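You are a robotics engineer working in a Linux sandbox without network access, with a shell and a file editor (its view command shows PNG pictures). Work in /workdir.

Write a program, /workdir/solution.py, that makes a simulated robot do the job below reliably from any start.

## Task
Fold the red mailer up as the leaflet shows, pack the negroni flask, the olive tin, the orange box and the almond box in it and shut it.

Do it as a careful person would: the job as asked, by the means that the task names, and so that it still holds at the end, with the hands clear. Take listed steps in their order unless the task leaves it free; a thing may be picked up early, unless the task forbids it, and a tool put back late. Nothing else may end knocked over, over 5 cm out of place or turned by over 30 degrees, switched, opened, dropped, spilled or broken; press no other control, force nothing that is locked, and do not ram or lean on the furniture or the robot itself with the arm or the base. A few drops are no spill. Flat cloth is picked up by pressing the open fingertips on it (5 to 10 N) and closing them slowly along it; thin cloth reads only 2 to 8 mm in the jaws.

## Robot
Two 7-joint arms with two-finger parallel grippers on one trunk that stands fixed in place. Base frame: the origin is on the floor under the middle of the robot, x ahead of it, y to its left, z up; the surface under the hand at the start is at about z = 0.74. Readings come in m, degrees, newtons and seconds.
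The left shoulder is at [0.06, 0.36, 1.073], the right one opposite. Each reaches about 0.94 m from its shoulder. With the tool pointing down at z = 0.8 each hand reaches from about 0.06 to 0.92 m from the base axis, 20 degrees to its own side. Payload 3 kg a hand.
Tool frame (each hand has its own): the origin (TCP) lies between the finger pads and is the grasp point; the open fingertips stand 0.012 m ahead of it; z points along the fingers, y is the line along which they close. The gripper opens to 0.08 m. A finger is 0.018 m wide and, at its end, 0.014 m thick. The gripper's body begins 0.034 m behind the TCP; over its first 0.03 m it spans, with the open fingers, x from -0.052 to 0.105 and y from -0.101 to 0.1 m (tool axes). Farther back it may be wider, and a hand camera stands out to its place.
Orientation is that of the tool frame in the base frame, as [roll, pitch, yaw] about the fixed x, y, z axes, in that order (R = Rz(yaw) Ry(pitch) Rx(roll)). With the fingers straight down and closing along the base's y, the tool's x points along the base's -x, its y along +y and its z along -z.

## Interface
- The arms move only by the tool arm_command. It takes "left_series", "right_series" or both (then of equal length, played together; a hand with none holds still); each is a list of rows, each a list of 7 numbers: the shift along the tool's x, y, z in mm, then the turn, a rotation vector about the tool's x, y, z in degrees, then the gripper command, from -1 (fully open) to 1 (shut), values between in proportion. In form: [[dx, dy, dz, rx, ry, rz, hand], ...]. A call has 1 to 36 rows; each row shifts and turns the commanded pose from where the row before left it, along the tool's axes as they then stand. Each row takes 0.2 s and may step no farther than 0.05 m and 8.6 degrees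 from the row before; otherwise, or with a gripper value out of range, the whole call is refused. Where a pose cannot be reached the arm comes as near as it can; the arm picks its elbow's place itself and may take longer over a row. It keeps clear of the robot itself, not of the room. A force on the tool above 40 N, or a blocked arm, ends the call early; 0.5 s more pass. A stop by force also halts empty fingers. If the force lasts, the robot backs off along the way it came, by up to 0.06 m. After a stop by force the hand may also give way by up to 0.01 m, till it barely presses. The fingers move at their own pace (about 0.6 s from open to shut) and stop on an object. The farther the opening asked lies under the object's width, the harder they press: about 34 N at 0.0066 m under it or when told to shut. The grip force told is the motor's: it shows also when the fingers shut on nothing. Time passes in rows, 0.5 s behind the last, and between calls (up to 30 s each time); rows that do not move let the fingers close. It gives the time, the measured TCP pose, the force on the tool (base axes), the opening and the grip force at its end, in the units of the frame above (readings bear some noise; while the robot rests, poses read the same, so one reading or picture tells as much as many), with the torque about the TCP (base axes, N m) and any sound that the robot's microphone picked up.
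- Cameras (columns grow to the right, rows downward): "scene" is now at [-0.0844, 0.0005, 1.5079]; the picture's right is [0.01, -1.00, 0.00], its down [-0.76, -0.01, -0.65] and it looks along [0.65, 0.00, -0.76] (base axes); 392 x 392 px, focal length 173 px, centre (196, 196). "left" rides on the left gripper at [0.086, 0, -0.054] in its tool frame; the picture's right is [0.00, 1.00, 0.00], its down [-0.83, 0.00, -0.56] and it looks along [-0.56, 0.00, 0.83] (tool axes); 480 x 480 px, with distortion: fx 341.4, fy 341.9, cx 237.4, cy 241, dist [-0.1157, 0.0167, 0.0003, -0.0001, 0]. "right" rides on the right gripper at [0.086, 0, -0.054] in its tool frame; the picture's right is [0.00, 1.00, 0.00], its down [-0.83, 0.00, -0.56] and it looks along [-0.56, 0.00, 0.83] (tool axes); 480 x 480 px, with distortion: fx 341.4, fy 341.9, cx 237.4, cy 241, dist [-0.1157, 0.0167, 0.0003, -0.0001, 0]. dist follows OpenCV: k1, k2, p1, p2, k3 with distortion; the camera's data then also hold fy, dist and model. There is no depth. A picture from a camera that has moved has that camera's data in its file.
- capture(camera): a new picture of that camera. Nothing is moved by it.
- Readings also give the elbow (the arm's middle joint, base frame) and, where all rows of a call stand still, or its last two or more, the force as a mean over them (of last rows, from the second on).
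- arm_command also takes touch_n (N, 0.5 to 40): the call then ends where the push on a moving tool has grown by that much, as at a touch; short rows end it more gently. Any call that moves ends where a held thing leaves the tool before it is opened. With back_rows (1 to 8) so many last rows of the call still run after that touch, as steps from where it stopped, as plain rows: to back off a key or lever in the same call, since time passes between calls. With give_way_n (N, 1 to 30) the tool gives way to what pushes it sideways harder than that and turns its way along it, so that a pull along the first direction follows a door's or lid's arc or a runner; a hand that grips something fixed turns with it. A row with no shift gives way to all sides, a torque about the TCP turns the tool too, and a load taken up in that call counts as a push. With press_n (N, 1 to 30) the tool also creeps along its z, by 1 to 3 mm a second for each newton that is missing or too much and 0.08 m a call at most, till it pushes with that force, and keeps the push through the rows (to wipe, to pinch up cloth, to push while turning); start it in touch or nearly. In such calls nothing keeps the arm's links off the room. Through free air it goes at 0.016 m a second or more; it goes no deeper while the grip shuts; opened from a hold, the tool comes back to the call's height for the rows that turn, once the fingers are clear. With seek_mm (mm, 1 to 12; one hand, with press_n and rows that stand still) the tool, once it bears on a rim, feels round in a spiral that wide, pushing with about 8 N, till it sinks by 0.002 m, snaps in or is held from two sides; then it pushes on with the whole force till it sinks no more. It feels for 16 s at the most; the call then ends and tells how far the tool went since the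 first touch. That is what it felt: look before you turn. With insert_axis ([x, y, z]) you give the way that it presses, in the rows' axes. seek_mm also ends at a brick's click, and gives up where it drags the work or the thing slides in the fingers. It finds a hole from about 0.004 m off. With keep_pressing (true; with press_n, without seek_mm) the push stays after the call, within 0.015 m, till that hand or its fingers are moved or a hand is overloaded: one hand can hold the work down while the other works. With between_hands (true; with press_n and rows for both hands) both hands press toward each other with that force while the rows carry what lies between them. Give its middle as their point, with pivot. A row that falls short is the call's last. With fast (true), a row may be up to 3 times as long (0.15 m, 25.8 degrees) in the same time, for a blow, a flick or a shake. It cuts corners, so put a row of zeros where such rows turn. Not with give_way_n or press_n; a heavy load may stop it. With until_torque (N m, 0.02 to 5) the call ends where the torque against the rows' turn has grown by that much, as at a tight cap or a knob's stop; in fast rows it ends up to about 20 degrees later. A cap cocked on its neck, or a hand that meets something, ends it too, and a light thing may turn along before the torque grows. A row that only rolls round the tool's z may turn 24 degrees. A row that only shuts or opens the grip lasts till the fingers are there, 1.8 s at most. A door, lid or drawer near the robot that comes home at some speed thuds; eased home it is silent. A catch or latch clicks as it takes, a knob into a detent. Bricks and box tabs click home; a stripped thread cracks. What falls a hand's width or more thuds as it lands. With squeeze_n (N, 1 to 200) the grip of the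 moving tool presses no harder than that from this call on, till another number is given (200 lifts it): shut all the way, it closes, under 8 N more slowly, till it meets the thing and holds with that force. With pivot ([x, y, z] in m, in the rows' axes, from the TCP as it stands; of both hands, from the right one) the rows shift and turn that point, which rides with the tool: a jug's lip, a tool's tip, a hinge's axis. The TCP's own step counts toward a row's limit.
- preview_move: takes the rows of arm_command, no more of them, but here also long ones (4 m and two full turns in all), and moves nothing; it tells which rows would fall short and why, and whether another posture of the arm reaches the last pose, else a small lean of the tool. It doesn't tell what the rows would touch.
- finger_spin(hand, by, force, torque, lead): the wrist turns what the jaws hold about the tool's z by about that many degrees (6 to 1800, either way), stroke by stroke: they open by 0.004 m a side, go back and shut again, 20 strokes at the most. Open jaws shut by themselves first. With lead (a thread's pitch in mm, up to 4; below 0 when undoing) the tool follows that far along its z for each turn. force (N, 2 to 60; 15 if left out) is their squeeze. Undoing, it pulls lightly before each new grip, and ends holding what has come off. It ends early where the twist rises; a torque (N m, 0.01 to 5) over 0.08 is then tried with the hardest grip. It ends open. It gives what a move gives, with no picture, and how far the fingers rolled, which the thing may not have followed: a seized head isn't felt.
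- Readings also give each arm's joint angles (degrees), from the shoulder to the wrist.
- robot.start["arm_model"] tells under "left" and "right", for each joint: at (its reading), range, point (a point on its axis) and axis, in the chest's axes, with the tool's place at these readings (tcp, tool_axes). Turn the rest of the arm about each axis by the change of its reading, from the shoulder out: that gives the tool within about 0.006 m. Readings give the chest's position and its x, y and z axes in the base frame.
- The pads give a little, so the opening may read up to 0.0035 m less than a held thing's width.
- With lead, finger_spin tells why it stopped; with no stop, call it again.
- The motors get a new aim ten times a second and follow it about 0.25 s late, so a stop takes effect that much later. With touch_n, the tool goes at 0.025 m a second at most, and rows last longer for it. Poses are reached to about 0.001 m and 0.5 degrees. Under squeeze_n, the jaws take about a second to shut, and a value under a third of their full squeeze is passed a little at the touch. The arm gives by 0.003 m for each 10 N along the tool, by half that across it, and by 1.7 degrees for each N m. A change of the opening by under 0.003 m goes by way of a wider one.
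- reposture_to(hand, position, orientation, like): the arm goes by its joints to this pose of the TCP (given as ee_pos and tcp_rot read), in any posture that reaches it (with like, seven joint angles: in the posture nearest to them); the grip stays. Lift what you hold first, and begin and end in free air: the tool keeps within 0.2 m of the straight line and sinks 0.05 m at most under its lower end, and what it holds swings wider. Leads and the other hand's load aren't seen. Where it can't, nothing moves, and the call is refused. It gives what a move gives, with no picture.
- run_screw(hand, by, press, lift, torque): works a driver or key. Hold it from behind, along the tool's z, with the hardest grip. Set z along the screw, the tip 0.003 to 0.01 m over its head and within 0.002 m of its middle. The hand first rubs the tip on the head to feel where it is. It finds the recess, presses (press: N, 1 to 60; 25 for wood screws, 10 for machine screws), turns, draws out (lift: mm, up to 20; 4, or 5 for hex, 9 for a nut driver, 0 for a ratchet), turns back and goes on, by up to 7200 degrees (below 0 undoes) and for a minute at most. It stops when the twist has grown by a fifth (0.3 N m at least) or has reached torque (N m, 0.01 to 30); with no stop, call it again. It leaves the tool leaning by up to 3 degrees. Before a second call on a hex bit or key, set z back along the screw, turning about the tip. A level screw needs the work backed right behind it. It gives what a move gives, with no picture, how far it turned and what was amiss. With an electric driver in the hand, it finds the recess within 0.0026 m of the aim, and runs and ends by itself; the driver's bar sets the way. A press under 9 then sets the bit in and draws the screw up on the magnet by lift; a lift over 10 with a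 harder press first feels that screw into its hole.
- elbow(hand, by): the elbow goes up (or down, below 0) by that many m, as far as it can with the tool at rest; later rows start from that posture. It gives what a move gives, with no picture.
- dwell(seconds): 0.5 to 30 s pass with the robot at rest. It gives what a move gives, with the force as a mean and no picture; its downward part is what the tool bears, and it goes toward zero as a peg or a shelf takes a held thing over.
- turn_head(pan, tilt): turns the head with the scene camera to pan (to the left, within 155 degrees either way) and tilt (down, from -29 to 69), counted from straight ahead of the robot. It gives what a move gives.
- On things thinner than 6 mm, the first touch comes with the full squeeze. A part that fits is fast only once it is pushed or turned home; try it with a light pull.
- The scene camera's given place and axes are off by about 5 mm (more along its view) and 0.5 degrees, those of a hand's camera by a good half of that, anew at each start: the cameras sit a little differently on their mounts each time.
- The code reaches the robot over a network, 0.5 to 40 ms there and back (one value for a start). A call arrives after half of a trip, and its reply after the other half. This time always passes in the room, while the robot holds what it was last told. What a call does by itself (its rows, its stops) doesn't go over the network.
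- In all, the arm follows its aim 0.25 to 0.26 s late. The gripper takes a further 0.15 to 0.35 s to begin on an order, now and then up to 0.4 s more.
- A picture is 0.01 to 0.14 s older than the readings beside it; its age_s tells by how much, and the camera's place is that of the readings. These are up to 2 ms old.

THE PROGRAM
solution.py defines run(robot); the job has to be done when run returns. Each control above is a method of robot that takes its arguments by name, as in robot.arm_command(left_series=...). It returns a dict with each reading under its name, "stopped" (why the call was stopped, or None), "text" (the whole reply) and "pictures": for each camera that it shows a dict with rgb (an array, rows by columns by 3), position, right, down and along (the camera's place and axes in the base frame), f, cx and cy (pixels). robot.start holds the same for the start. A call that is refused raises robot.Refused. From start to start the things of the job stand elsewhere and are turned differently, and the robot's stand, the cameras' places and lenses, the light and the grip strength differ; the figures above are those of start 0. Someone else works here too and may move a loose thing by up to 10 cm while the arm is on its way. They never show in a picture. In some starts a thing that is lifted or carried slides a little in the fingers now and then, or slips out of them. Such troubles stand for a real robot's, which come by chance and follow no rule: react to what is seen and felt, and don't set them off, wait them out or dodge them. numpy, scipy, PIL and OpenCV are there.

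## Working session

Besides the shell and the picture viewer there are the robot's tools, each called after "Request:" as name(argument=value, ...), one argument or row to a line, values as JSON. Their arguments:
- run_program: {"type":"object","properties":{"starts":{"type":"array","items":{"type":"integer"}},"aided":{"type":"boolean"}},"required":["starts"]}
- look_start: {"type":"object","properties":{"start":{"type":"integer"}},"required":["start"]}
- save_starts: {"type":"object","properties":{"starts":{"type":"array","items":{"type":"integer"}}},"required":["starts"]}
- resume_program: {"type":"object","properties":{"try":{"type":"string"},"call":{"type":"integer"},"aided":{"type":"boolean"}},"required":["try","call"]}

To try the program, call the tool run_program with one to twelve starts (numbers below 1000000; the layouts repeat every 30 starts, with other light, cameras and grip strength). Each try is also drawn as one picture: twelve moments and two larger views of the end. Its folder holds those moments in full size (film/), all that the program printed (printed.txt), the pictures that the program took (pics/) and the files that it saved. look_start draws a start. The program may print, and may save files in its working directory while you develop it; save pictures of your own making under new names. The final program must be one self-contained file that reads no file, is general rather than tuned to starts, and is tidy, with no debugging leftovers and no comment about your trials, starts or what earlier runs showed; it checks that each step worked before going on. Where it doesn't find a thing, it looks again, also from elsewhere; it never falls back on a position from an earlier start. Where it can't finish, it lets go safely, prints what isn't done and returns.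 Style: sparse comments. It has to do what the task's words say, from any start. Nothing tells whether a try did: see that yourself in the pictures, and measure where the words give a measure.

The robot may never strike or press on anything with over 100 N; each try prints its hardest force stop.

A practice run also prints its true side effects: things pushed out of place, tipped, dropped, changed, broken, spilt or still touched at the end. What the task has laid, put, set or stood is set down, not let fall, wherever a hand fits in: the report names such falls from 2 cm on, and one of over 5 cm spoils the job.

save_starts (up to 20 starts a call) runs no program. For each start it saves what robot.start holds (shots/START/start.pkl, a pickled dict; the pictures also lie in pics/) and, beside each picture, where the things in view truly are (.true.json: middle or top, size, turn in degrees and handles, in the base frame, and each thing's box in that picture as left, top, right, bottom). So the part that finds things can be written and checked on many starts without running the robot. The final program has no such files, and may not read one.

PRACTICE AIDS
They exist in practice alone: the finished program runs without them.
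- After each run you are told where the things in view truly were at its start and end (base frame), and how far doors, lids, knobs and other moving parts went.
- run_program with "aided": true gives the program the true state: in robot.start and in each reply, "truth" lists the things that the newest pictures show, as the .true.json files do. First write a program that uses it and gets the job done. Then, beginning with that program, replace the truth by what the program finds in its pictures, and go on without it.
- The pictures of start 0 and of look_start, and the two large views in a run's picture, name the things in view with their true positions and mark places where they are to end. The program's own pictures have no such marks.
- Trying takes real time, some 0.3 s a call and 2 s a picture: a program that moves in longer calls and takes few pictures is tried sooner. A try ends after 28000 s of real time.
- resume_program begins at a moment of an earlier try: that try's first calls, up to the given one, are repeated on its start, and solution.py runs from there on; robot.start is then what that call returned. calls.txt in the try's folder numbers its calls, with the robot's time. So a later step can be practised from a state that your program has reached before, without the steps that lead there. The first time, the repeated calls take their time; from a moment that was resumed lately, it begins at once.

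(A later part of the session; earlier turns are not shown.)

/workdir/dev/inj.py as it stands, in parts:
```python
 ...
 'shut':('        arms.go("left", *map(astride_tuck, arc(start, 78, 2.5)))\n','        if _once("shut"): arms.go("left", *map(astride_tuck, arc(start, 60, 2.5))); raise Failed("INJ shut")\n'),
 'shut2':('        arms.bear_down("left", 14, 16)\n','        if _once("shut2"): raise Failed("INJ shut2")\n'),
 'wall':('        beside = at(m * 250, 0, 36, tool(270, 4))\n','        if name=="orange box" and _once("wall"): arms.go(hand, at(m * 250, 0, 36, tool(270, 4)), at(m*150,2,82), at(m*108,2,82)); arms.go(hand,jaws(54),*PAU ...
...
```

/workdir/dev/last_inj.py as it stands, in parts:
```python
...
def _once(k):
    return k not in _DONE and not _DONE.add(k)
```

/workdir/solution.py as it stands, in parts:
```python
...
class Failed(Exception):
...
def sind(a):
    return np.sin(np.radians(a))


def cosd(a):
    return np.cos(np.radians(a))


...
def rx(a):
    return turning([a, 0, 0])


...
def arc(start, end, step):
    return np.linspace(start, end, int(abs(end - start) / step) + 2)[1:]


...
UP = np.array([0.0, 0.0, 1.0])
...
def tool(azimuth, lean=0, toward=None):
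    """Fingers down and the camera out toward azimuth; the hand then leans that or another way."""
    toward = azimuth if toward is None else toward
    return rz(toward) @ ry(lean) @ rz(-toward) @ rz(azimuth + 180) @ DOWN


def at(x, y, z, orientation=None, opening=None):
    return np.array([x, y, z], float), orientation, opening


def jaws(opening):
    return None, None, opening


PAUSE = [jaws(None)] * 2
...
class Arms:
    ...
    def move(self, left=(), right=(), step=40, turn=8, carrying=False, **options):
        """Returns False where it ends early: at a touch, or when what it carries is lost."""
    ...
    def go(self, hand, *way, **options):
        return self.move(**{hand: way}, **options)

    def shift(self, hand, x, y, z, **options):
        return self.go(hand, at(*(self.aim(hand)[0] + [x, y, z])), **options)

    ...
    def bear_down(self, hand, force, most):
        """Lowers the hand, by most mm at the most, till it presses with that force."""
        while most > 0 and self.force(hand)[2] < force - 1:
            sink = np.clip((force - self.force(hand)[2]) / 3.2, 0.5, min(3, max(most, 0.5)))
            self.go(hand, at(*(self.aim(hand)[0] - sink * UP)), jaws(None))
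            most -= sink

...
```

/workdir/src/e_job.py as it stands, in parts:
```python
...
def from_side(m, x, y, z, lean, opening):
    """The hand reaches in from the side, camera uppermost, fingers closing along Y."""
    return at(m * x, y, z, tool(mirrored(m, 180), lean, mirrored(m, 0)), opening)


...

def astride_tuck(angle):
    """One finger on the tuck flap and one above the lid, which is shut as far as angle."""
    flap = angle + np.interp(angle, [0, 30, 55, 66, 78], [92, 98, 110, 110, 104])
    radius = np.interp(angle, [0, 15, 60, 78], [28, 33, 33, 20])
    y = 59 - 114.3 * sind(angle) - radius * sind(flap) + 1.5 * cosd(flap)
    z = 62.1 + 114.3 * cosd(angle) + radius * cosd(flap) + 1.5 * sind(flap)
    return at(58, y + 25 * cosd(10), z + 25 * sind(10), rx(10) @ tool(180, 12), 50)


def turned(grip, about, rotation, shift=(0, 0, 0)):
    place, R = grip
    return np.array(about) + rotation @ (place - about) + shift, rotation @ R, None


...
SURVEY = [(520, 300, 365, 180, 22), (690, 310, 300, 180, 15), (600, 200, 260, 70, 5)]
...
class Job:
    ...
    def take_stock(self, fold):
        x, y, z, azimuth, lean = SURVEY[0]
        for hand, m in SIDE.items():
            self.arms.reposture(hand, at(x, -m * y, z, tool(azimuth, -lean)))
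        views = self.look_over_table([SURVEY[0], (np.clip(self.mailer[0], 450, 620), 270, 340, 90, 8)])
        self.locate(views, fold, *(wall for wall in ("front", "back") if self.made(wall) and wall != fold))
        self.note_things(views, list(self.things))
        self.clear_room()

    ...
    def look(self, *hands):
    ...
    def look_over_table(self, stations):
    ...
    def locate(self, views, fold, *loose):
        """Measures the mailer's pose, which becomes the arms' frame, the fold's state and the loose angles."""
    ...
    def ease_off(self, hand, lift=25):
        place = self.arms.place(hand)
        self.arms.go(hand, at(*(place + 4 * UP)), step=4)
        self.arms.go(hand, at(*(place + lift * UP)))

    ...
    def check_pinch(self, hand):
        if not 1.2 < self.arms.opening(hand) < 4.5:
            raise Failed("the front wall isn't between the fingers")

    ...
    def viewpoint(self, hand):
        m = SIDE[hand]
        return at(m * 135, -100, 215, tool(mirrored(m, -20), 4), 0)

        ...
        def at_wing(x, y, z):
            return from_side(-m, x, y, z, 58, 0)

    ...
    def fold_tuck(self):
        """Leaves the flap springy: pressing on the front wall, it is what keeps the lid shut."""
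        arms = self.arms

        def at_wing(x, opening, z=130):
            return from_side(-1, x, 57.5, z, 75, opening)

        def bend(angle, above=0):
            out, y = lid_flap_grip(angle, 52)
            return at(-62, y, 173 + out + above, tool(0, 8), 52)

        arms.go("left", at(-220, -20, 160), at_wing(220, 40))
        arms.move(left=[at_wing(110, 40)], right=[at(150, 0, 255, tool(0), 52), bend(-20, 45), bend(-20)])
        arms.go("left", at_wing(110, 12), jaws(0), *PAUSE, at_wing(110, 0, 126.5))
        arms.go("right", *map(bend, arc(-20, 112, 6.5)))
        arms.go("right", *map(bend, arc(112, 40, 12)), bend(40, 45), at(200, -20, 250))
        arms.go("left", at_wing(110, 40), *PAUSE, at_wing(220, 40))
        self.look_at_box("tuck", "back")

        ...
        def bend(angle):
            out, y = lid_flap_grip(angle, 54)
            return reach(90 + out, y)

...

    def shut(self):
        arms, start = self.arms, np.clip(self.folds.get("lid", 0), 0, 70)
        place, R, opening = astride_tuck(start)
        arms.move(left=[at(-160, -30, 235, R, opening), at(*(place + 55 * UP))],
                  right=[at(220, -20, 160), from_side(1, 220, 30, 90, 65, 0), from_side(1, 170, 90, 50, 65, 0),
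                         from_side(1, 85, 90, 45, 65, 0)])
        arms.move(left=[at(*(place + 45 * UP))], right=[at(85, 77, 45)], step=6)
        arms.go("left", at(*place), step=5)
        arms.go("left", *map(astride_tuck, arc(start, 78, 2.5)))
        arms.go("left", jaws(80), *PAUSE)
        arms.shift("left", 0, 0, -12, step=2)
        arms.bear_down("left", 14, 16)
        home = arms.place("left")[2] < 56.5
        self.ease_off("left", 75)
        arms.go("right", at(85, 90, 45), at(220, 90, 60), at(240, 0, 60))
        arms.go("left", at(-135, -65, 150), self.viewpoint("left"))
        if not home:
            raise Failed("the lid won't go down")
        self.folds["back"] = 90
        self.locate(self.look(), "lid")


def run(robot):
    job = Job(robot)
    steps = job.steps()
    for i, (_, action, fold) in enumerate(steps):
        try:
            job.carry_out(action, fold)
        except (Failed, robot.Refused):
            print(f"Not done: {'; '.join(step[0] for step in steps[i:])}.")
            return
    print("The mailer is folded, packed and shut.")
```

View /workdir/dev/v.png

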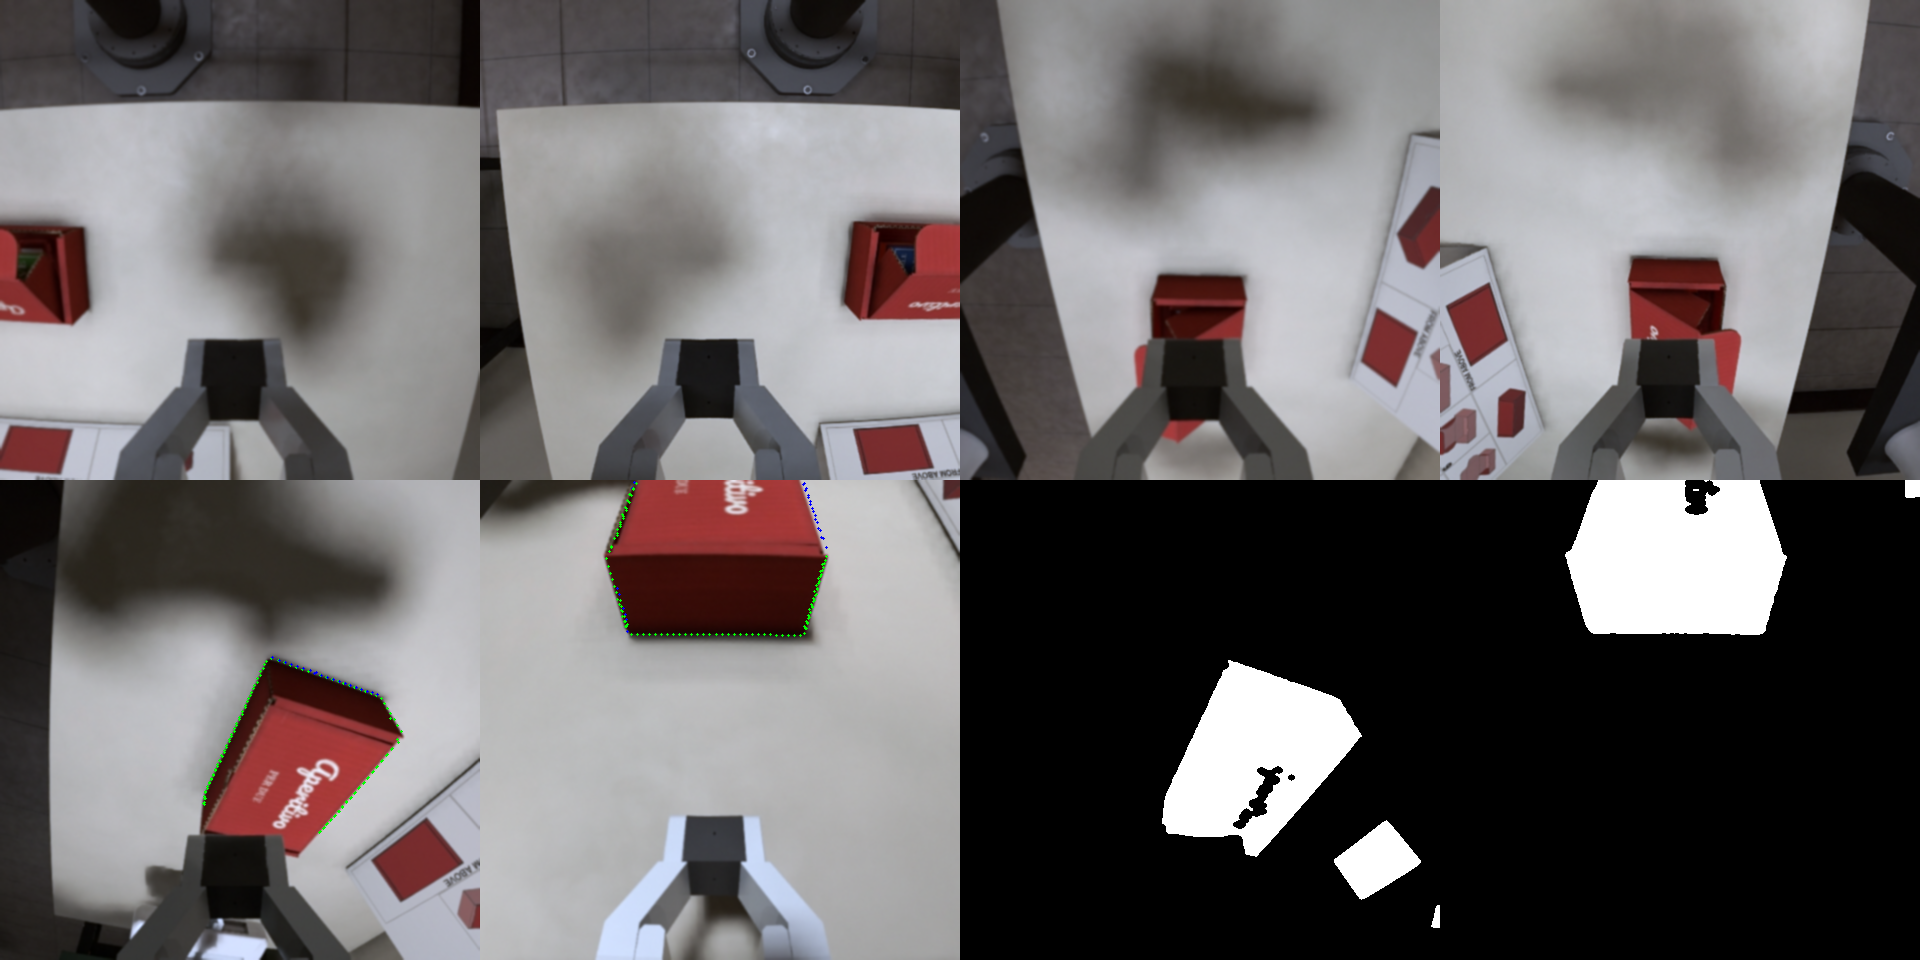

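```bash
cd /workdir && python3 - <<'E'
p='src/e_job.py'; s=open(p).read()
def rep(a,b):
    global s
    assert s.count(a)==1,a
    s=s.replace(a,b)
old=s[s.index('def astride_tuck'):s.index('def turned')]
rep(old,'''def astride_tuck(angle, opening):
    """One finger on the lid, which is shut as far as angle, while the other bends the tuck flap in."""
    flap = angle + np.interp(angle, [0, 30, 55, 66, 78], [92, 98, 110, 110, 104])
    radius = np.interp(angle, [0, 15, 60, 78], [28, 33, 33, 20])
    y = 59 - 114.3 * sind(angle) - radius * sind(flap) + 1.5 * cosd(flap)
    z = 62.1 + 114.3 * cosd(angle) + radius * cosd(flap) + 1.5 * sind(flap)
    middle = 50 - opening / 2
    return at(58, y + middle * cosd(10), z + middle * sind(10), rx(10) @ tool(180, 12), opening)


''')
old=s[s.index('    def shut(self'):s.index('def run(robot)')]
rep(old,'''    def shut(self):
        """The right hand backs the mailer while the left one swings the lid down."""
        arms, start = self.arms, np.clip(self.folds.get("lid", 0), 0, 70)
        place, R, opening = astride_tuck(start, 47)
        arms.move(left=[at(-160, -30, 235, R, opening), at(*(place + 55 * UP))],
                  right=[at(220, -20, 160), from_side(1, 220, 30, 90, 65, 0), from_side(1, 170, 90, 50, 65, 0),
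                         from_side(1, 85, 90, 45, 65, 0)])
        arms.move(left=[at(*(place + 45 * UP))], right=[at(85, 76, 45)], step=6)
        for opening in (47, 43, 39):
            arms.go("left", astride_tuck(start, opening), *PAUSE, step=5)
            if arms.go("left", *[astride_tuck(angle, opening) for angle in arc(start, 78, 2.5)], touch_n=14):
                break
            start = 52
        else:
            raise Failed("the tuck flap catches on the front wall")
        arms.go("left", jaws(80), *PAUSE)
        arms.shift("left", 0, 0, -12, step=2)
        arms.bear_down("left", 14, 16)
        home = arms.place("left")[2] < 56.5
        self.ease_off("left", 75)
        arms.go("right", at(85, 90, 45), at(220, 90, 60), from_side(1, 300, 0, 130, 80, 0))
        arms.go("left", at(-135, -65, 150), self.viewpoint("left"))
        if not home:
            raise Failed("the lid won't go down")
        self.folds["back"] = 90
        self.locate(self.look(), "lid")


''')
rep('''        views = self.look_over_table([SURVEY[0], (np.clip(self.mailer[0], 450, 620), 270, 340, 90, 8)])
''','''        views = self.look_over_table([(np.clip(self.mailer[0], 450, 600), 330, 230, 270, 68), SURVEY[0]])
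''')
rep('''        arms.go("left", at(-220, -20, 160), at_wing(220, 40))
        arms.move(left=[at_wing(110, 40)], right=[at(150, 0, 255, tool(0), 52), bend(-20, 45), bend(-20)])
        arms.go("left", at_wing(110, 12), jaws(0), *PAUSE, at_wing(110, 0, 126.5))
        arms.go("right", *map(bend, arc(-20, 112, 6.5)))
''','''        arms.go("left", at(-220, -20, 160), at_wing(220, 52))
        arms.move(left=[at_wing(110, 52)], right=[at(150, 0, 255, tool(0), 52), bend(-30, 50)])
        arms.go("left", at_wing(110, 12), jaws(0), *PAUSE * 2, at_wing(110, 0, 126.5))
        self.check_pinch("left")
        arms.go("right", bend(-30), *map(bend, arc(-30, 112, 6.5)))
''')
rep('''raise Failed("the front wall isn't between the fingers")''','''raise Failed(f"the card isn't between the {hand} hand's fingers")''')
open(p,'w').write(s)
p='dev/inj.py'; s=open(p).read()
i=s.index(" 'shut':"); j=s.index(" 'shut2':")
s=s[:i]+''' 'shut':('        for opening in (47, 43, 39):\\n','        if _once("shut"): arms.go("left", astride_tuck(0,47),step=5); arms.go("left", *[astride_tuck(a,47) for a in arc(start, 60, 2.5)]); raise Failed("INJ shut")\\n'),
 'catch':('            arms.go("left", astride_tuck(start, opening), *PAUSE, step=5)\\n','            if _once("catch"): opening=55\\n'),
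'''+s[j:]
open(p,'w').write(s)
E
grep -h -A0 "fold_tuck:1417" runs/09[378]*/trace.txt | cut -c1-70;  SCENE=0 dev/b;  python3 dev/inj.py catch wing && python3 -c "exec(open('solution.py').read())"
```

```text
342 fold_tuck:1417 L[-110 58 130]F[-1 0 8]w3 box[0 -3 1]+1t0 l=4 
--
321 fold_tuck:1417 L[-110 58 130]F[-1 -1 7]w2 box[0 -3 1]+1t0 llw=-1 
--
323 fold_tuck:1417 L[-110 58 130]F[-2 -1 9]w3 box[1 -3 1]+1t0 l=3 
--
337 fold_tuck:1417 L[-110 57 132]F[0 0 8]w2 box[0 -4 1]+1t0 l=4 tf=-0 
--
321 fold_tuck:1417 L[-110 58 130]F[-2 0 7]w2 box[1 -3 0]+2t0 
--
347 fold_tuck:1417 L[-110 58 129]F[-1 -1 7]w2 box[-1 -3 0]+1t0 
```

Request:
run_program(
  starts=[145,151],
  aided=true,
)

```text
start 145: the program ran to its end; ended at 757 s after 424 calls; force stops 0; side effects: none; picture: runs/099_start145/film.png
truly, at the start (base frame, m): red mailer middle [0.582, -0.057, 0.741], turned -54.0 degrees; negroni flask middle [0.596, 0.5, 0.749], turned -44.0 degrees; red mailer inside top [0.586, -0.055, 0.743], turned -54.0 degrees; olive tin middle [0.789, 0.296, 0.749], turned 109.0 degrees; orange box middle [0.715, -0.324, 0.749], turned 3.0 degrees; almond box middle [0.572, -0.295, 0.75], turned -90.0 degrees; red mailer right front ear middle [0.584, -0.206, 0.741], turned to -0.0 degrees (shut 90.0, open 0.0); red mailer front wall middle [0.511, -0.109, 0.741], turned to 0.0 degrees (shut 90.0, open 0.0); red mailer right outer wall middle [0.658, -0.16, 0.741], turned to -0.0 degrees (shut 90.0, open 0.0); red mailer right wall top middle [0.678, -0.186, 0.741], turned to 0.0 degrees (shut 90.0, open 0.0); red mailer right inner wall middle [0.697, -0.212, 0.741], turned to 0.0 degrees (shut 90.0, open 0.0); red mailer left inner wall middle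 [0.468, 0.098, 0.741], turned to 0.0 degrees (shut 90.0, open 0.0); red mailer right back ear middle [0.724, -0.103, 0.741], turned to 0.0 degrees (shut 90.0, open 0.0); red mailer left back ear middle [0.581, 0.092, 0.741], turned to 0.0 degrees (shut 90.0, open 0.0); red mailer left lid wing middle [0.66, 0.135, 0.741], turned to 0.0 degrees (shut 90.0, open 0.0); red mailer left front ear middle [0.44, -0.011, 0.741], turned to -0.0 degrees (shut 90.0, open 0.0)
truly, at the end (base frame, m): red mailer middle [0.593, -0.007, 0.741], turned -96.0 degrees; red mailer left wall top middle [0.602, 0.088, 0.801], turned to 81.6 degrees (shut 90.0, open 0.0); red mailer left lid wing middle [0.603, 0.078, 0.776], turned to 93.3 degrees (shut 90.0, open 0.0); red mailer left inner wall middle [0.602, 0.084, 0.772], turned to 97.6 degrees (shut 90.0, open 0.0); red mailer left outer wall middle [0.603, 0.091, 0.771], turned to 89.6 degrees (shut 90.0, open 0.0); red mailer right wall top middle [0.584, -0.102, 0.801], turned to 80.8 degrees (shut 90.0, open 0.0); red mailer right outer wall middle [0.583, -0.105, 0.771], turned to 89.6 degrees (shut 90.0, open 0.0); red mailer lid middle [0.595, -0.007, 0.798], turned to 92.7 degrees (shut 90.0, open 0.0); red mailer front wall middle [0.535, -0.001, 0.771], turned to 90.2 degrees (shut 90.0, open 0.0); red mailer tuck flap middle [0.538, -0.002, 0.77], turned to 86.7 degrees (shut 90.0, open 0.0); red mailer right inner wall middle [0.584, -0.098, 0.773], turned to 98.4 degrees (shut 90.0, open 0.0); red mailer back wall middle [0.652, -0.013, 0.771], turned to 89.6 degrees (shut 90.0, open 0.0)
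truly, parts that move: red mailer right front ear turns from 90 (shut) to 0 (open) degrees: -0 at the start, -60.3 to 149.7 on the way, 89.5 at the end; red mailer front wall turns from 90 (shut) to 0 (open) degrees: 0 at the start, 0 to 156.2 on the way, 90.2 at the end; red mailer right outer wall turns from 90 (shut) to 0 (open) degrees: -0 at the start, -0.5 to 90.5 on the way, 89.6 at the end; red mailer right wall top turns from 90 (shut) to 0 (open) degrees: 0 at the start, 0 to 95.3 on the way, 80.8 at the end; red mailer right inner wall turns from 90 (shut) to 0 (open) degrees: 0 at the start, 0 to 109.7 on the way, 98.4 at the end; red mailer left inner wall turns from 90 (shut) to 0 (open) degrees: 0 at the start, 0 to 109.7 on the way, 97.6 at the end; red mailer right back ear turns from 90 (shut) to 0 (open) degrees: 0 at the start, -29.4 to 140.7 on the way, 89.5 at the end; red mailer left back ear turns from 90 (shut) to 0 (open) degrees: 0 at the start, -29.4 to 148.1 on the way, 89.5 at the end
Trouble: INJ wing

start 151: the program ran to its end; ended at 819 s after 441 calls; force stops 2, the hardest at 44 N; side effects: none; picture: runs/099_start151/film.png
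truly, at the start (base frame, m): red mailer middle [0.524, 0.119, 0.741], turned -124.0 degrees; negroni flask middle [0.482, 0.385, 0.749], turned 120.0 degrees; red mailer inside top [0.527, 0.117, 0.743], turned -124.0 degrees; olive tin middle [0.627, 0.371, 0.749], turned 56.0 degrees; orange box middle [0.628, -0.357, 0.749], turned -168.0 degrees; almond box middle [0.502, -0.233, 0.75], turned 27.0 degrees; red mailer left front ear middle [0.518, 0.268, 0.741], turned to -0.0 degrees (shut 90.0, open 0.0); red mailer left wall top middle [0.613, 0.253, 0.741], turned to 0.0 degrees (shut 90.0, open 0.0); red mailer left inner wall middle [0.631, 0.28, 0.741], turned to 0.0 degrees (shut 90.0, open 0.0); red mailer left outer wall middle [0.595, 0.226, 0.741], turned to -0.0 degrees (shut 90.0, open 0.0); red mailer right lid wing middle [0.61, -0.069, 0.741], turned to 0.0 degrees (shut 90.0, open 0.0); red mailer front wall middle [0.45, 0.168, 0.741], turned to 0.0 degrees (shut 90.0, open 0.0); red mailer right back ear middle [0.529, -0.03, 0.741], turned to 0.0 degrees (shut 90.0, open 0.0); red mailer tuck flap middle [0.739, -0.025, 0.741], turned to -0.0 degrees (shut 90.0, open 0.0); red mailer left back ear middle [0.663, 0.171, 0.741], turned to 0.0 degrees (shut 90.0, open 0.0); red mailer lid middle [0.669, 0.022, 0.741], turned to -0.0 degrees (shut 90.0, open 0.0)
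truly, at the end (base frame, m): red mailer middle [0.554, 0.005, 0.741], turned -101.0 degrees; negroni flask middle [0.563, 0.038, 0.752], turned 169.0 degrees; red mailer inside top [0.558, 0.004, 0.743], turned -101.0 degrees; olive tin middle [0.568, 0.034, 0.771], turned -11.0 degrees; orange box middle [0.556, -0.031, 0.752], turned 169.0 degrees; almond box middle [0.56, -0.035, 0.771], turned -11.0 degrees; red mailer tuck flap middle [0.572, 0.002, 0.924], turned to 60.5 degrees (shut 90.0, open 0.0); red mailer lid middle [0.603, -0.004, 0.857], turned to 6.5 degrees (shut 90.0, open 0.0); red mailer right lid wing middle [0.566, -0.085, 0.856], turned to 92.5 degrees (shut 90.0, open 0.0); red mailer right wall top middle [0.536, -0.088, 0.801], turned to 80.9 degrees (shut 90.0, open 0.0); red mailer back wall middle [0.611, -0.006, 0.771], turned to 91.3 degrees (shut 90.0, open 0.0); red mailer right inner wall middle [0.537, -0.085, 0.773], turned to 98.3 degrees (shut 90.0, open 0.0); red mailer right outer wall middle [0.536, -0.092, 0.771], turned to 89.6 degrees (shut 90.0, open 0.0); red mailer right front ear middle [0.503, -0.082, 0.771], turned to 89.5 degrees (shut 90.0, open 0.0); red mailer front wall middle [0.495, 0.017, 0.771], turned to 87.5 degrees (shut 90.0, open 0.0); red mailer left inner wall middle [0.572, 0.095, 0.772], turned to 97.5 degrees (shut 90.0, open 0.0)
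truly, parts that move: red mailer left front ear turns from 90 (shut) to 0 (open) degrees: -0 at the start, -63.5 to 151.3 on the way, 89.5 at the end; red mailer left wall top turns from 90 (shut) to 0 (open) degrees: 0 at the start, -0.1 to 98.1 on the way, 81.7 at the end; red mailer left inner wall turns from 90 (shut) to 0 (open) degrees: 0 at the start, 0 to 106 on the way, 97.5 at the end; red mailer left outer wall turns from 90 (shut) to 0 (open) degrees: -0 at the start, -1.9 to 90.4 on the way, 89.6 at the end; red mailer right lid wing turns from 90 (shut) to 0 (open) degrees: 0 at the start, 0 to 172 on the way, 92.5 at the end; red mailer front wall turns from 90 (shut) to 0 (open) degrees: 0 at the start, 0 to 156.5 on the way, 87.5 at the end; red mailer right back ear turns from 90 (shut) to 0 (open) degrees: 0 at the start, -31.6 to 139.9 on the way, 89.5 at the end; red mailer tuck flap turns from 90 (shut) to 0 (open) degrees: -0 at the start, -0 to 120.2 on the way, 60.5 at the end
Sliding was cut short: stopped in row 11 (left hand): the force on the tool passed its limit at 40 N (the readings are from after the stop); the commanded pose is now the measured one
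Trouble: INJ wing
Trouble: stopped in row 3 (left hand): the force on the tool passed its limit at 44 N (the readings are from after the stop); the commanded pose is now the measured one
Trouble: the right hand fell short of its aim
Trouble while letting go: the left hand fell short of its aim
Trouble while letting go: the right hand fell short of its aim
Trouble: the right hand fell short of its aim
Trouble while letting go: the left hand fell short of its aim
Trouble while letting go: the right hand fell short of its aim
FAILED shut the lid the right hand fell short of its aim
```

```bash
cd /workdir; wc -l src/*; ls runs | tail -8; cat runs/099_start151/trace.txt | cut -c1-220 | tail -150
```

```text
   64 src/a_head.py
   94 src/b_shapes.py
  305 src/c_vision.py
  185 src/d_arms.py
  842 src/e_job.py
 1490 total
098_start145
098_start146
098_start150
098_start151
098_start152
098_start153
099_start145
099_start151
 PACKED 281 negroni flask [1048 0 100 0]
282 pack_one:1387 L[-249 -40 132]F[0 1 0]w51 box[-1 -2 0]+0t0 
283 rise:889<pick:923 R[555 -272 170]F[1 1 0]w0 box[591 -10 0]-90t0 
284 pick:927 R[534 -454 113]F[-1 1 0]w72 box[591 -10 0]-90t0 
 FIND 285 orange box [533. -456. 0.] true [534. -456. 9.] -180.0 t0
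286 pick:937 R[533 -455 34]F[1 0 1]w72 box[591 -10 0]-90t0 
287 pick:938 R[533 -459 10]F[1 -1 -1]w72 box[591 -10 0]-90t0 
288 pick:939 R[533 -459 10]F[0 0 0]w45 box[591 -10 0]-90t0 ora[-1 0 1]t0 
289 pick:940 R[533 -459 10]F[0 0 0]w45 box[591 -10 0]-90t0 ora[-1 0 1]t0 
290 bring:947<pick:941 R[533 -454 37]F[0 1 -1]w45 box[591 -10 0]-90t0 ora[0 0 1]t0 
291 bring:947<lay_in:1366 R[251 0 38]F[1 0 0]w45 box[-1 -2 0]+0t0 ora[-1 -1 1]t0 
292 bring:947<lay_in:1367 R[34 5 80]F[-1 0 0]w45 box[-1 -2 0]+0t0 ora[-1 0 1]t0 
293 lay_in:1369 R[34 4 18]F[0 0 0]w45 box[-1 -2 0]+0t0 ora[-1 0 1]t0 
294 lay_in:1375 R[34 4 18]F[0 0 0]w51 box[-1 -2 0]+0t0 ora[-1 0 6]t0 
295 lay_in:1376 R[33 -1 90]F[0 0 -2]w51 box[-1 -2 0]+0t0 
296 rise:889<pack_one:1384 R[34 -1 90]F[0 0 -1]w51 box[-1 -2 0]+0t0 
297 pack_one:1385 R[34 -25 149]F[0 1 0]w51 box[-1 -2 0]+0t0 
 PACKED 298 orange box [1744 68 2512 0]
299 pack_one:1387 R[247 -39 131]F[0 0 1]w51 box[-1 -2 0]+0t0 
300 rise:889<pick:923 L[554 238 132]F[-1 0 0]w51 box[591 -10 0]-90t0 
301 pick:927 L[667 458 117]F[1 0 0]w73 box[591 -10 0]-90t0 
 FIND 302 olive tin [668. 455. 1.] true [668. 454. 9.] 0.0 t0
303 pick:937 L[669 450 37]F[0 -1 0]w73 box[591 -10 0]-90t0 
304 pick:938 L[668 458 6]F[0 0 -1]w73 box[591 -10 0]-90t0 
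305 pick:939 L[668 458 6]F[0 0 0]w46 box[591 -10 0]-90t0 oli[1 0 -3]t0 
306 pick:940 L[668 458 6]F[1 1 1]w46 box[591 -10 0]-90t0 oli[1 0 -3]t0 
307 bring:947<pick:941 L[667 455 37]F[0 0 -1]w46 box[591 -10 0]-90t0 oli[1 0 -4]t0 
308 bring:947<lay_in:1366 L[-246 2 35]F[0 0 0]w46 box[-1 -2 0]+0t0 oli[0 0 -4]t0 
309 bring:947<lay_in:1367 L[-40 0 80]F[0 -1 -1]w46 box[-1 -2 0]+0t0 oli[1 0 -4]t0 
310 lay_in:1369 L[-32 7 29]F[0 0 0]w46 box[-1 -2 0]+0t0 neg[7 4 16]t0 oli[0 0 -3]t0 
311 lay_in:1375 L[-32 7 29]F[0 1 0]w50 box[-1 -2 0]+0t0 neg[7 4 16]t0 oli[0 0 -2]t0 
312 lay_in:1376 L[-34 0 90]F[1 -1 0]w50 box[-1 -2 0]+0t0 
313 rise:889<pack_one:1384 L[-34 0 90]F[1 0 1]w50 box[-1 -2 0]+0t0 
314 pack_one:1385 L[-36 -25 151]F[0 0 -1]w50 box[-1 -2 0]+0t0 
 PACKED 315 olive tin [932 2332 2952 0]
316 pack_one:1387 L[-251 -42 133]F[0 -1 -1]w50 box[-1 -2 0]+0t0 
317 rise:889<pick:923 R[553 -257 131]F[0 0 1]w51 box[591 -10 0]-90t0 
318 pick:927 R[647 -455 117]F[0 0 0]w73 box[591 -10 0]-90t0 
 FIND 319 almond box [645. -454. 1.] true [646. -454. 10.] 0.0 t0
320 pick:937 R[646 -453 34]F[0 0 -1]w73 box[591 -10 0]-90t0 
321 pick:938 R[645 -455 10]F[0 0 0]w73 box[591 -10 0]-90t0 
322 pick:939 R[645 -455 10]F[1 1 0]w43 box[591 -10 0]-90t0 alm[-1 0 0]t0 
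323 pick:940 R[645 -455 10]F[0 0 0]w43 box[591 -10 0]-90t0 alm[-1 0 0]t0 
324 bring:947<pick:941 R[644 -455 36]F[0 1 -1]w43 box[591 -10 0]-90t0 alm[-2 0 0]t0 
325 bring:947<lay_in:1366 R[252 0 36]F[1 0 0]w43 box[-1 -2 0]+0t0 alm[-2 0 0]t0 
326 bring:947<lay_in:1367 R[32 0 83]F[0 1 0]w43 box[-1 -2 0]+0t0 alm[-1 -1 0]t0 
327 lay_in:1369 R[37 9 31]F[-1 0 0]w43 box[-1 -1 0]+0t0 ora[5 3 19]t0 alm[-1 0 0]t0 
328 lay_in:1375 R[37 9 31]F[1 0 0]w48 box[-1 -1 0]+0t0 ora[5 3 19]t0 alm[-1 0 0]t0 
329 lay_in:1376 R[34 -2 89]F[-1 1 0]w48 box[-1 -1 0]+0t0 
330 rise:889<pack_one:1384 R[35 -1 91]F[0 0 0]w48 box[-1 -1 0]+0t0 
331 pack_one:1385 R[35 -23 148]F[0 1 0]w50 box[-1 -1 0]+0t0 
 PACKED 332 almond box [2432 2748 460 2324]
333 pack_one:1387 R[250 -40 131]F[0 -1 0]w50 box[-1 -1 0]+0t0 
334 look_at_box:1356 L[-134 -100 214]F[0 0 0]w0 R[134 -101 217]F[0 0 0]w0 box[-1 -1 0]+0t0 
 LOC 336 None [98] n=2 err[-0.7 -1.7]+0.3 b=89
== STEP 7 fold the lid's tuck flap call 336 real 923s robot 583s
337 fold_tuck:1416 L[-219 57 130]F[0 1 1]w52 box[-1 -2 0]+0t0 
338 fold_tuck:1417 L[-111 58 128]F[1 1 -1]w52 R[-62 116 257]F[1 0 -1]w52 box[-1 -2 0]+0t0 
339 fold_tuck:1418 L[-110 59 130]F[0 -1 9]w3 box[-1 -3 1]+0t0 
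340 fold_tuck:1420 L[-109 58 130]F[1 -1 8]w3 R[-61 50 161]F[0 1 4]w52 box[-9 -15 1]-7t0 llw=6 l=4 tf=120 
341 fold_tuck:1421 L[-110 59 130]F[-1 0 9]w3 R[199 -21 247]F[1 0 0]w52 box[-2 -3 1]+0t0 llw=0 tf=60 
342 fold_tuck:1422 L[-220 59 130]F[1 0 0]w40 box[-2 -3 0]+0t0 l=1 
343 look_at_box:1355 L[-218 -20 161]F[1 0 1]w40 box[-2 -3 0]+0t0 
344 look_at_box:1356 L[-136 -102 214]F[0 1 0]w0 R[135 -98 215]F[0 0 1]w0 box[-2 -3 0]+0t0 
 LOC 346 tuck [77, 81] n=2 err[-0.4 -1.4]+0.2 b=89 t=64
== STEP 8 fold the lid's right wing call 346 real 961s robot 612s
347 fold_wing:1436 L[-35 -16 54]F[-1 0 0]w0 R[194 125 118]F[0 0 0]w54 box[0 -1 0]+0t0 oli[-11 -3 30]t0 
348 fold_wing:1438 L[-34 -15 45]F[1 -1 1]w0 box[0 -1 0]+0t0 neg[-1 0 37]t0 oli[-14 -4 22]t0 
349 fold_wing:1439 L[-34 -15 45]F[1 0 6]w0 box[0 -1 0]+0t0 neg[-1 0 37]t0 oli[-15 -3 22]t0 
350 fold_wing:1439 L[-34 -15 45]F[-1 -1 10]w0 box[0 -1 0]+0t0 neg[-1 0 37]t0 oli[-14 -3 22]t0 
351 fold_wing:1440 L[-34 -15 45]F[-1 0 10]w0 R[125 118 117]F[0 0 -1]w54 box[0 -1 0]+0t0 neg[-1 0 37]t0 oli[-14 -3 22]t0 
352 fold_wing:1441 L[-34 -15 45]F[-1 -1 11]w0 R[91 50 115]F[2 1 -1]w54 box[1 -2 0]+0t0 rlw=92 neg[-1 0 37]t0 oli[-15 -4 22]t0 
== LET GO Failed('INJ wing')
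354 release:786 L[578 25 45]F[-1 0 10]w0 R[642 -100 115]F[1 -2 0]w79 box[590 -10 0]-90t0 bw=90 neg[-1 0 37]t0 oli[-14 -4 22]t0 
355 let_go:796 L[545 25 112]F[0 0 1]w0 R[641 -174 141]F[0 0 0]w80 box[586 -1 0]-92t0 rlw=49 
356 rise:889<let_go:796 L[546 27 331]F[0 0 0]w0 box[586 -1 0]-92t0 
357 rise:889<let_go:796 R[643 -175 333]F[1 1 0]w80 box[586 -1 0]-92t0 
358 take_stock:803 L[520 301 365]F[0 0 1]w0 box[586 -1 0]-92t0 
359 take_stock:803 R[520 -300 366]F[0 -1 1]w80 box[586 -1 0]-92t0 
360 look_over_table:824 L[593 329 229]F[0 -1 0]w0 R[594 -330 230]F[0 0 0]w0 box[586 -1 0]-92t0 
363 look_over_table:824 L[520 301 366]F[0 -1 -1]w0 R[517 -301 365]F[-1 0 0]w0 box[586 -1 0]-92t0 
 LOC 365 None [86] n=2 err[-0.4 -0.9]+0.2 f=91 b=91
366 fold_wing:1436 L[-33 -14 54]F[0 0 0]w0 R[188 126 118]F[0 0 0]w54 box[0 -1 0]+0t0 oli[-10 -1 30]t0 
367 fold_wing:1438 L[-34 -14 45]F[0 0 1]w0 box[0 -1 0]+0t0 neg[-1 0 37]t0 oli[-13 -3 22]t0 
368 fold_wing:1439 L[-34 -14 45]F[-1 -1 5]w0 box[0 -1 0]+0t0 neg[-1 0 37]t0 oli[-13 -3 22]t0 
369 fold_wing:1439 L[-34 -14 45]F[0 1 11]w0 box[0 -1 0]+0t0 neg[-1 0 37]t0 oli[-13 -3 22]t0 
370 fold_wing:1440 L[-34 -14 45]F[0 0 10]w0 R[126 118 114]F[0 0 0]w54 box[0 -1 0]+0t0 neg[-2 0 37]t0 oli[-13 -4 22]t0 
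371 fold_wing:1441 L[-34 -15 45]F[0 0 10]w0 R[90 49 117]F[2 1 -1]w54 box[0 -1 0]+0t0 l=4 rlw=93 neg[-1 0 37]t0 oli[-14 -3 22]t0 
372 fold_wing:1443 L[-34 -15 45]F[-2 1 11]w0 R[56 54 117]F[0 0 0]w54 box[0 -1 0]+0t0 l=-2 rlw=136 neg[-1 0 37]t0 oli[-14 -3 22]t0 
373 fold_wing:1444 L[-34 -14 45]F[0 -1 11]w0 R[57 57 117]F[0 2 0]w6 box[0 -1 0]+0t0 l=1 rlw=172 neg[-1 0 37]t0 oli[-14 -4 22]t0 
374 fold_wing:1446 L[-34 -15 45]F[1 -1 10]w0 R[223 33 117]F[0 0 1]w70 box[0 -1 0]+0t0 rlw=93 neg[-1 0 37]t0 oli[-14 -4 22]t0 
375 ease_off:1085<fold_wing:1447 L[-35 -16 49]F[0 0 0]w0 box[0 -1 0]+0t0 oli[-12 -4 26]t0 
376 ease_off:1086<fold_wing:1447 L[-34 -15 57]F[0 1 0]w0 box[0 -1 0]+0t0 oli[-7 -2 33]t0 
377 fold_wing:1448 L[-199 -69 148]F[0 1 0]w0 box[0 -1 0]+0t0 
378 look_at_box:1355 R[221 -23 159]F[0 1 1]w70 box[0 -1 0]+0t0 
379 look_at_box:1356 L[-136 -101 217]F[0 0 0]w0 R[133 -102 215]F[0 -1 0]w0 box[0 -1 0]+0t0 
 LOC 381 None [76] n=2 err[1. -1.5]+0.7 b=89
== STEP 9 fold the lid's left wing call 381 real 1047s robot 684s
382 fold_wing:1436 L[-189 124 113]F[-1 0 0]w54 R[31 -15 55]F[0 -1 -1]w0 box[1 -2 0]+1t0 alm[-12 -9 32]t0 
383 fold_wing:1438 R[35 -16 45]F[0 0 1]w0 box[1 -2 0]+1t0 ora[-5 0 39]t0 alm[-18 -4 24]t0 
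384 fold_wing:1439 R[35 -16 45]F[1 0 5]w0 box[1 -2 0]+1t0 ora[-5 0 38]t0 alm[-18 -4 23]t0 
385 fold_wing:1439 R[35 -16 45]F[1 -1 10]w0 box[1 -2 0]+1t0 ora[-5 -1 38]t0 alm[-18 -4 23]t0 
386 fold_wing:1440 L[-127 119 117]F[0 0 0]w54 R[35 -15 45]F[0 -2 10]w0 box[1 -2 0]+1t0 ora[-5 -1 38]t0 alm[-17 -4 23]t0 
387 fold_wing:1441 L[-89 48 116]F[-2 1 0]w54 R[35 -15 44]F[0 -1 10]w0 box[1 -3 0]+1t0 llw=95 ora[-5 0 38]t0 alm[-17 -4 23]t0 
388 fold_wing:1443 L[-55 54 116]F[0 -1 1]w54 R[35 -15 44]F[0 0 9]w0 box[1 -3 0]+1t0 llw=138 l=-2 ora[-4 0 38]t0 alm[-17 -4 23]t0 
389 fold_wing:1444 L[-57 56 116]F[0 1 2]w7 R[35 -15 44]F[0 -1 9]w0 box[1 -3 0]+1t0 llw=172 l=1 ora[-4 0 38]t0 alm[-18 -4 23]t0 
390 fold_wing:1446 L[-219 26 117]F[0 0 0]w70 R[35 -15 44]F[2 -1 10]w0 box[1 -3 0]+1t0 ora[-4 0 38]t0 alm[-18 -4 23]t0 
391 ease_off:1085<fold_wing:1447 R[34 -15 48]F[0 1 0]w0 box[1 -3 0]+1t0 alm[-16 -4 26]t0 
392 ease_off:1086<fold_wing:1447 R[35 -14 57]F[-1 0 0]w0 box[1 -3 0]+1t0 alm[-11 -4 34]t0 
393 fold_wing:1448 R[199 -70 149]F[0 0 0]w0 box[1 -3 0]+1t0 llw=93 
394 look_at_box:1355 L[-221 -20 159]F[1 0 0]w70 box[1 -3 0]+1t0 
395 look_at_box:1356 L[-137 -97 214]F[0 0 0]w0 R[138 -101 215]F[-1 0 0]w0 box[1 -3 0]+1t0 
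 LOC 397 None [75] n=2 err[0.2 -1.6]+0.0 b=89
== STEP 10 shut the lid call 397 real 1091s robot 718s
398 shut:1458 L[57 57 232]F[0 0 1]w47 R[85 92 46]F[0 0 -1]w0 box[0 -2 0]+0t0 
399 shut:1461 L[59 57 228]F[0 -1 1]w47 R[86 75 44]F[0 -1 0]w0 box[0 -2 0]+0t0 
400 shut:1464 L[59 52 185]F[-1 -2 2]w55 box[0 -2 1]+0t1 l=-3 tf=94 
401 shut:1465 L[60 -19 124]F[0 1 3]w55 box[-3 -20 0]-7t0 l=18 tf=81 
402 shut:1464 L[60 -13 125]F[1 -5 31]w46 box[-3 -21 1]-8t1 tf=86 
403 shut:1465 L[61 -12 128]F[-1 -2 9]w42 box[-5 -33 1]-9t0 l=8 tf=94 STOP stopped in row 3 (left hand): the force on the tool passed its limit at 44 N (the readings
== LET GO Failed('stopped in row 3 (left hand): the force on the tool passed its limit at 44 N (the readings are from after the stop); the commanded pose is now the measured one')
405 release:786 L[571 -61 128]F[0 0 3]w74 box[554 5 0]-101t0 
406 let_go:796 L[553 -44 201]F[1 0 0]w74 R[656 -163 78]F[1 1 0]w0 box[554 5 0]-101t0 tf=60 
407 rise:889<let_go:796 L[553 -44 331]F[0 0 0]w74 box[554 5 0]-101t0 
408 rise:889<let_go:796 R[657 -162 331]F[0 1 -1]w0 box[554 5 0]-101t0 
409 take_stock:803 L[520 300 365]F[0 0 0]w74 box[554 5 0]-101t0 
410 take_stock:803 R[520 -300 365]F[0 0 0]w0 box[554 5 0]-101t0 
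411 look_over_table:824 L[587 330 231]F[0 0 0]w0 R[588 -330 231]F[-1 -1 0]w0 box[554 5 0]-101t0 
414 look_over_table:824 L[520 300 362]F[-1 0 0]w0 R[519 -300 366]F[0 0 0]w0 box[554 5 0]-101t0 
 LOC 416 lid [95, 92, 80, 80] n=2 err[0.2 -0.2]-0.1 f=93 b=93 l=5 t=59
417 shut:1458 L[57 45 235]F[-1 1 0]w47 R[220 23 96]F[0 -1 0]w0 box[0 0 0]-0t0 
418 shut:1458 L[58 45 235]F[0 0 0]w47 R[218 23 95]F[1 0 0]w0 box[0 0 0]-0t0 right hand out of reach, approached as far as the arm can: row 2 (row 2: joint 2, 7 at its end (1 is at the shoulder); short by 0.004 m and 8.0 
== LET GO Failed('the right hand fell short of its aim')
420 release:786 L[587 -60 235]F[0 1 0]w79 box[554 5 0]-101t0 
421 let_go:796 L[583 -53 275]F[0 0 0]w79 R[531 -235 110]F[1 1 0]w0 box[554 5 0]-101t0 right hand out of reach, approached as far as the arm can: row 4 (row 4: joint 2, 7 at its end (1 is at the shoulder); short by 0.012 
422 rise:889<let_go:796 L[580 -51 328]F[2 0 0]w79 box[554 5 0]-101t0 
423 rise:889<let_go:796 R[533 -237 304]F[0 0 0]w0 box[554 5 0]-101t0 
424 take_stock:803 L[520 300 365]F[0 -1 0]w79 box[554 5 0]-101t0 
425 take_stock:803 R[520 -300 365]F[1 0 0]w0 box[554 5 0]-101t0 
426 look_over_table:824 L[555 328 232]F[0 0 -1]w0 R[554 -330 230]F[1 0 1]w0 box[554 5 0]-101t0 
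429 look_over_table:824 L[520 300 364]F[1 -1 1]w0 R[520 -301 365]F[1 0 0]w0 box[554 5 0]-101t0 
 LOC 431 lid [96, 70, 83, 83] n=2 err[0.3 -0.5]-0.2 f=93 b=93 l=4 t=59
432 shut:1458 L[54 50 231]F[1 0 0]w47 R[219 23 97]F[0 1 0]w0 box[0 -1 0]-0t0 
433 shut:1458 L[55 50 231]F[0 -1 0]w47 R[217 24 96]F[-1 0 0]w0 box[0 -1 0]-0t0 right hand out of reach, approached as far as the arm can: row 2 (row 2: joint 2, 7 at its end (1 is at the shoulder); short by 0.004 m and 9
== LET GO Failed('the right hand fell short of its aim')
435 release:786 L[593 -58 231]F[0 0 0]w79 box[554 5 0]-101t0 
436 let_go:796 L[587 -49 270]F[0 1 0]w79 R[533 -236 114]F[0 1 0]w0 box[554 5 0]-101t0 right hand out of reach, approached as far as the arm can: row 4 (row 4: joint 2, 7 at its end (1 is at the shoulder); short by 0.011 
437 rise:889<let_go:796 L[589 -50 331]F[0 1 -1]w79 box[554 5 0]-101t0 
438 rise:889<let_go:796 R[534 -234 307]F[0 -1 -1]w0 box[554 5 0]-101t0 
== FAILED the right hand fell short of its aim
```

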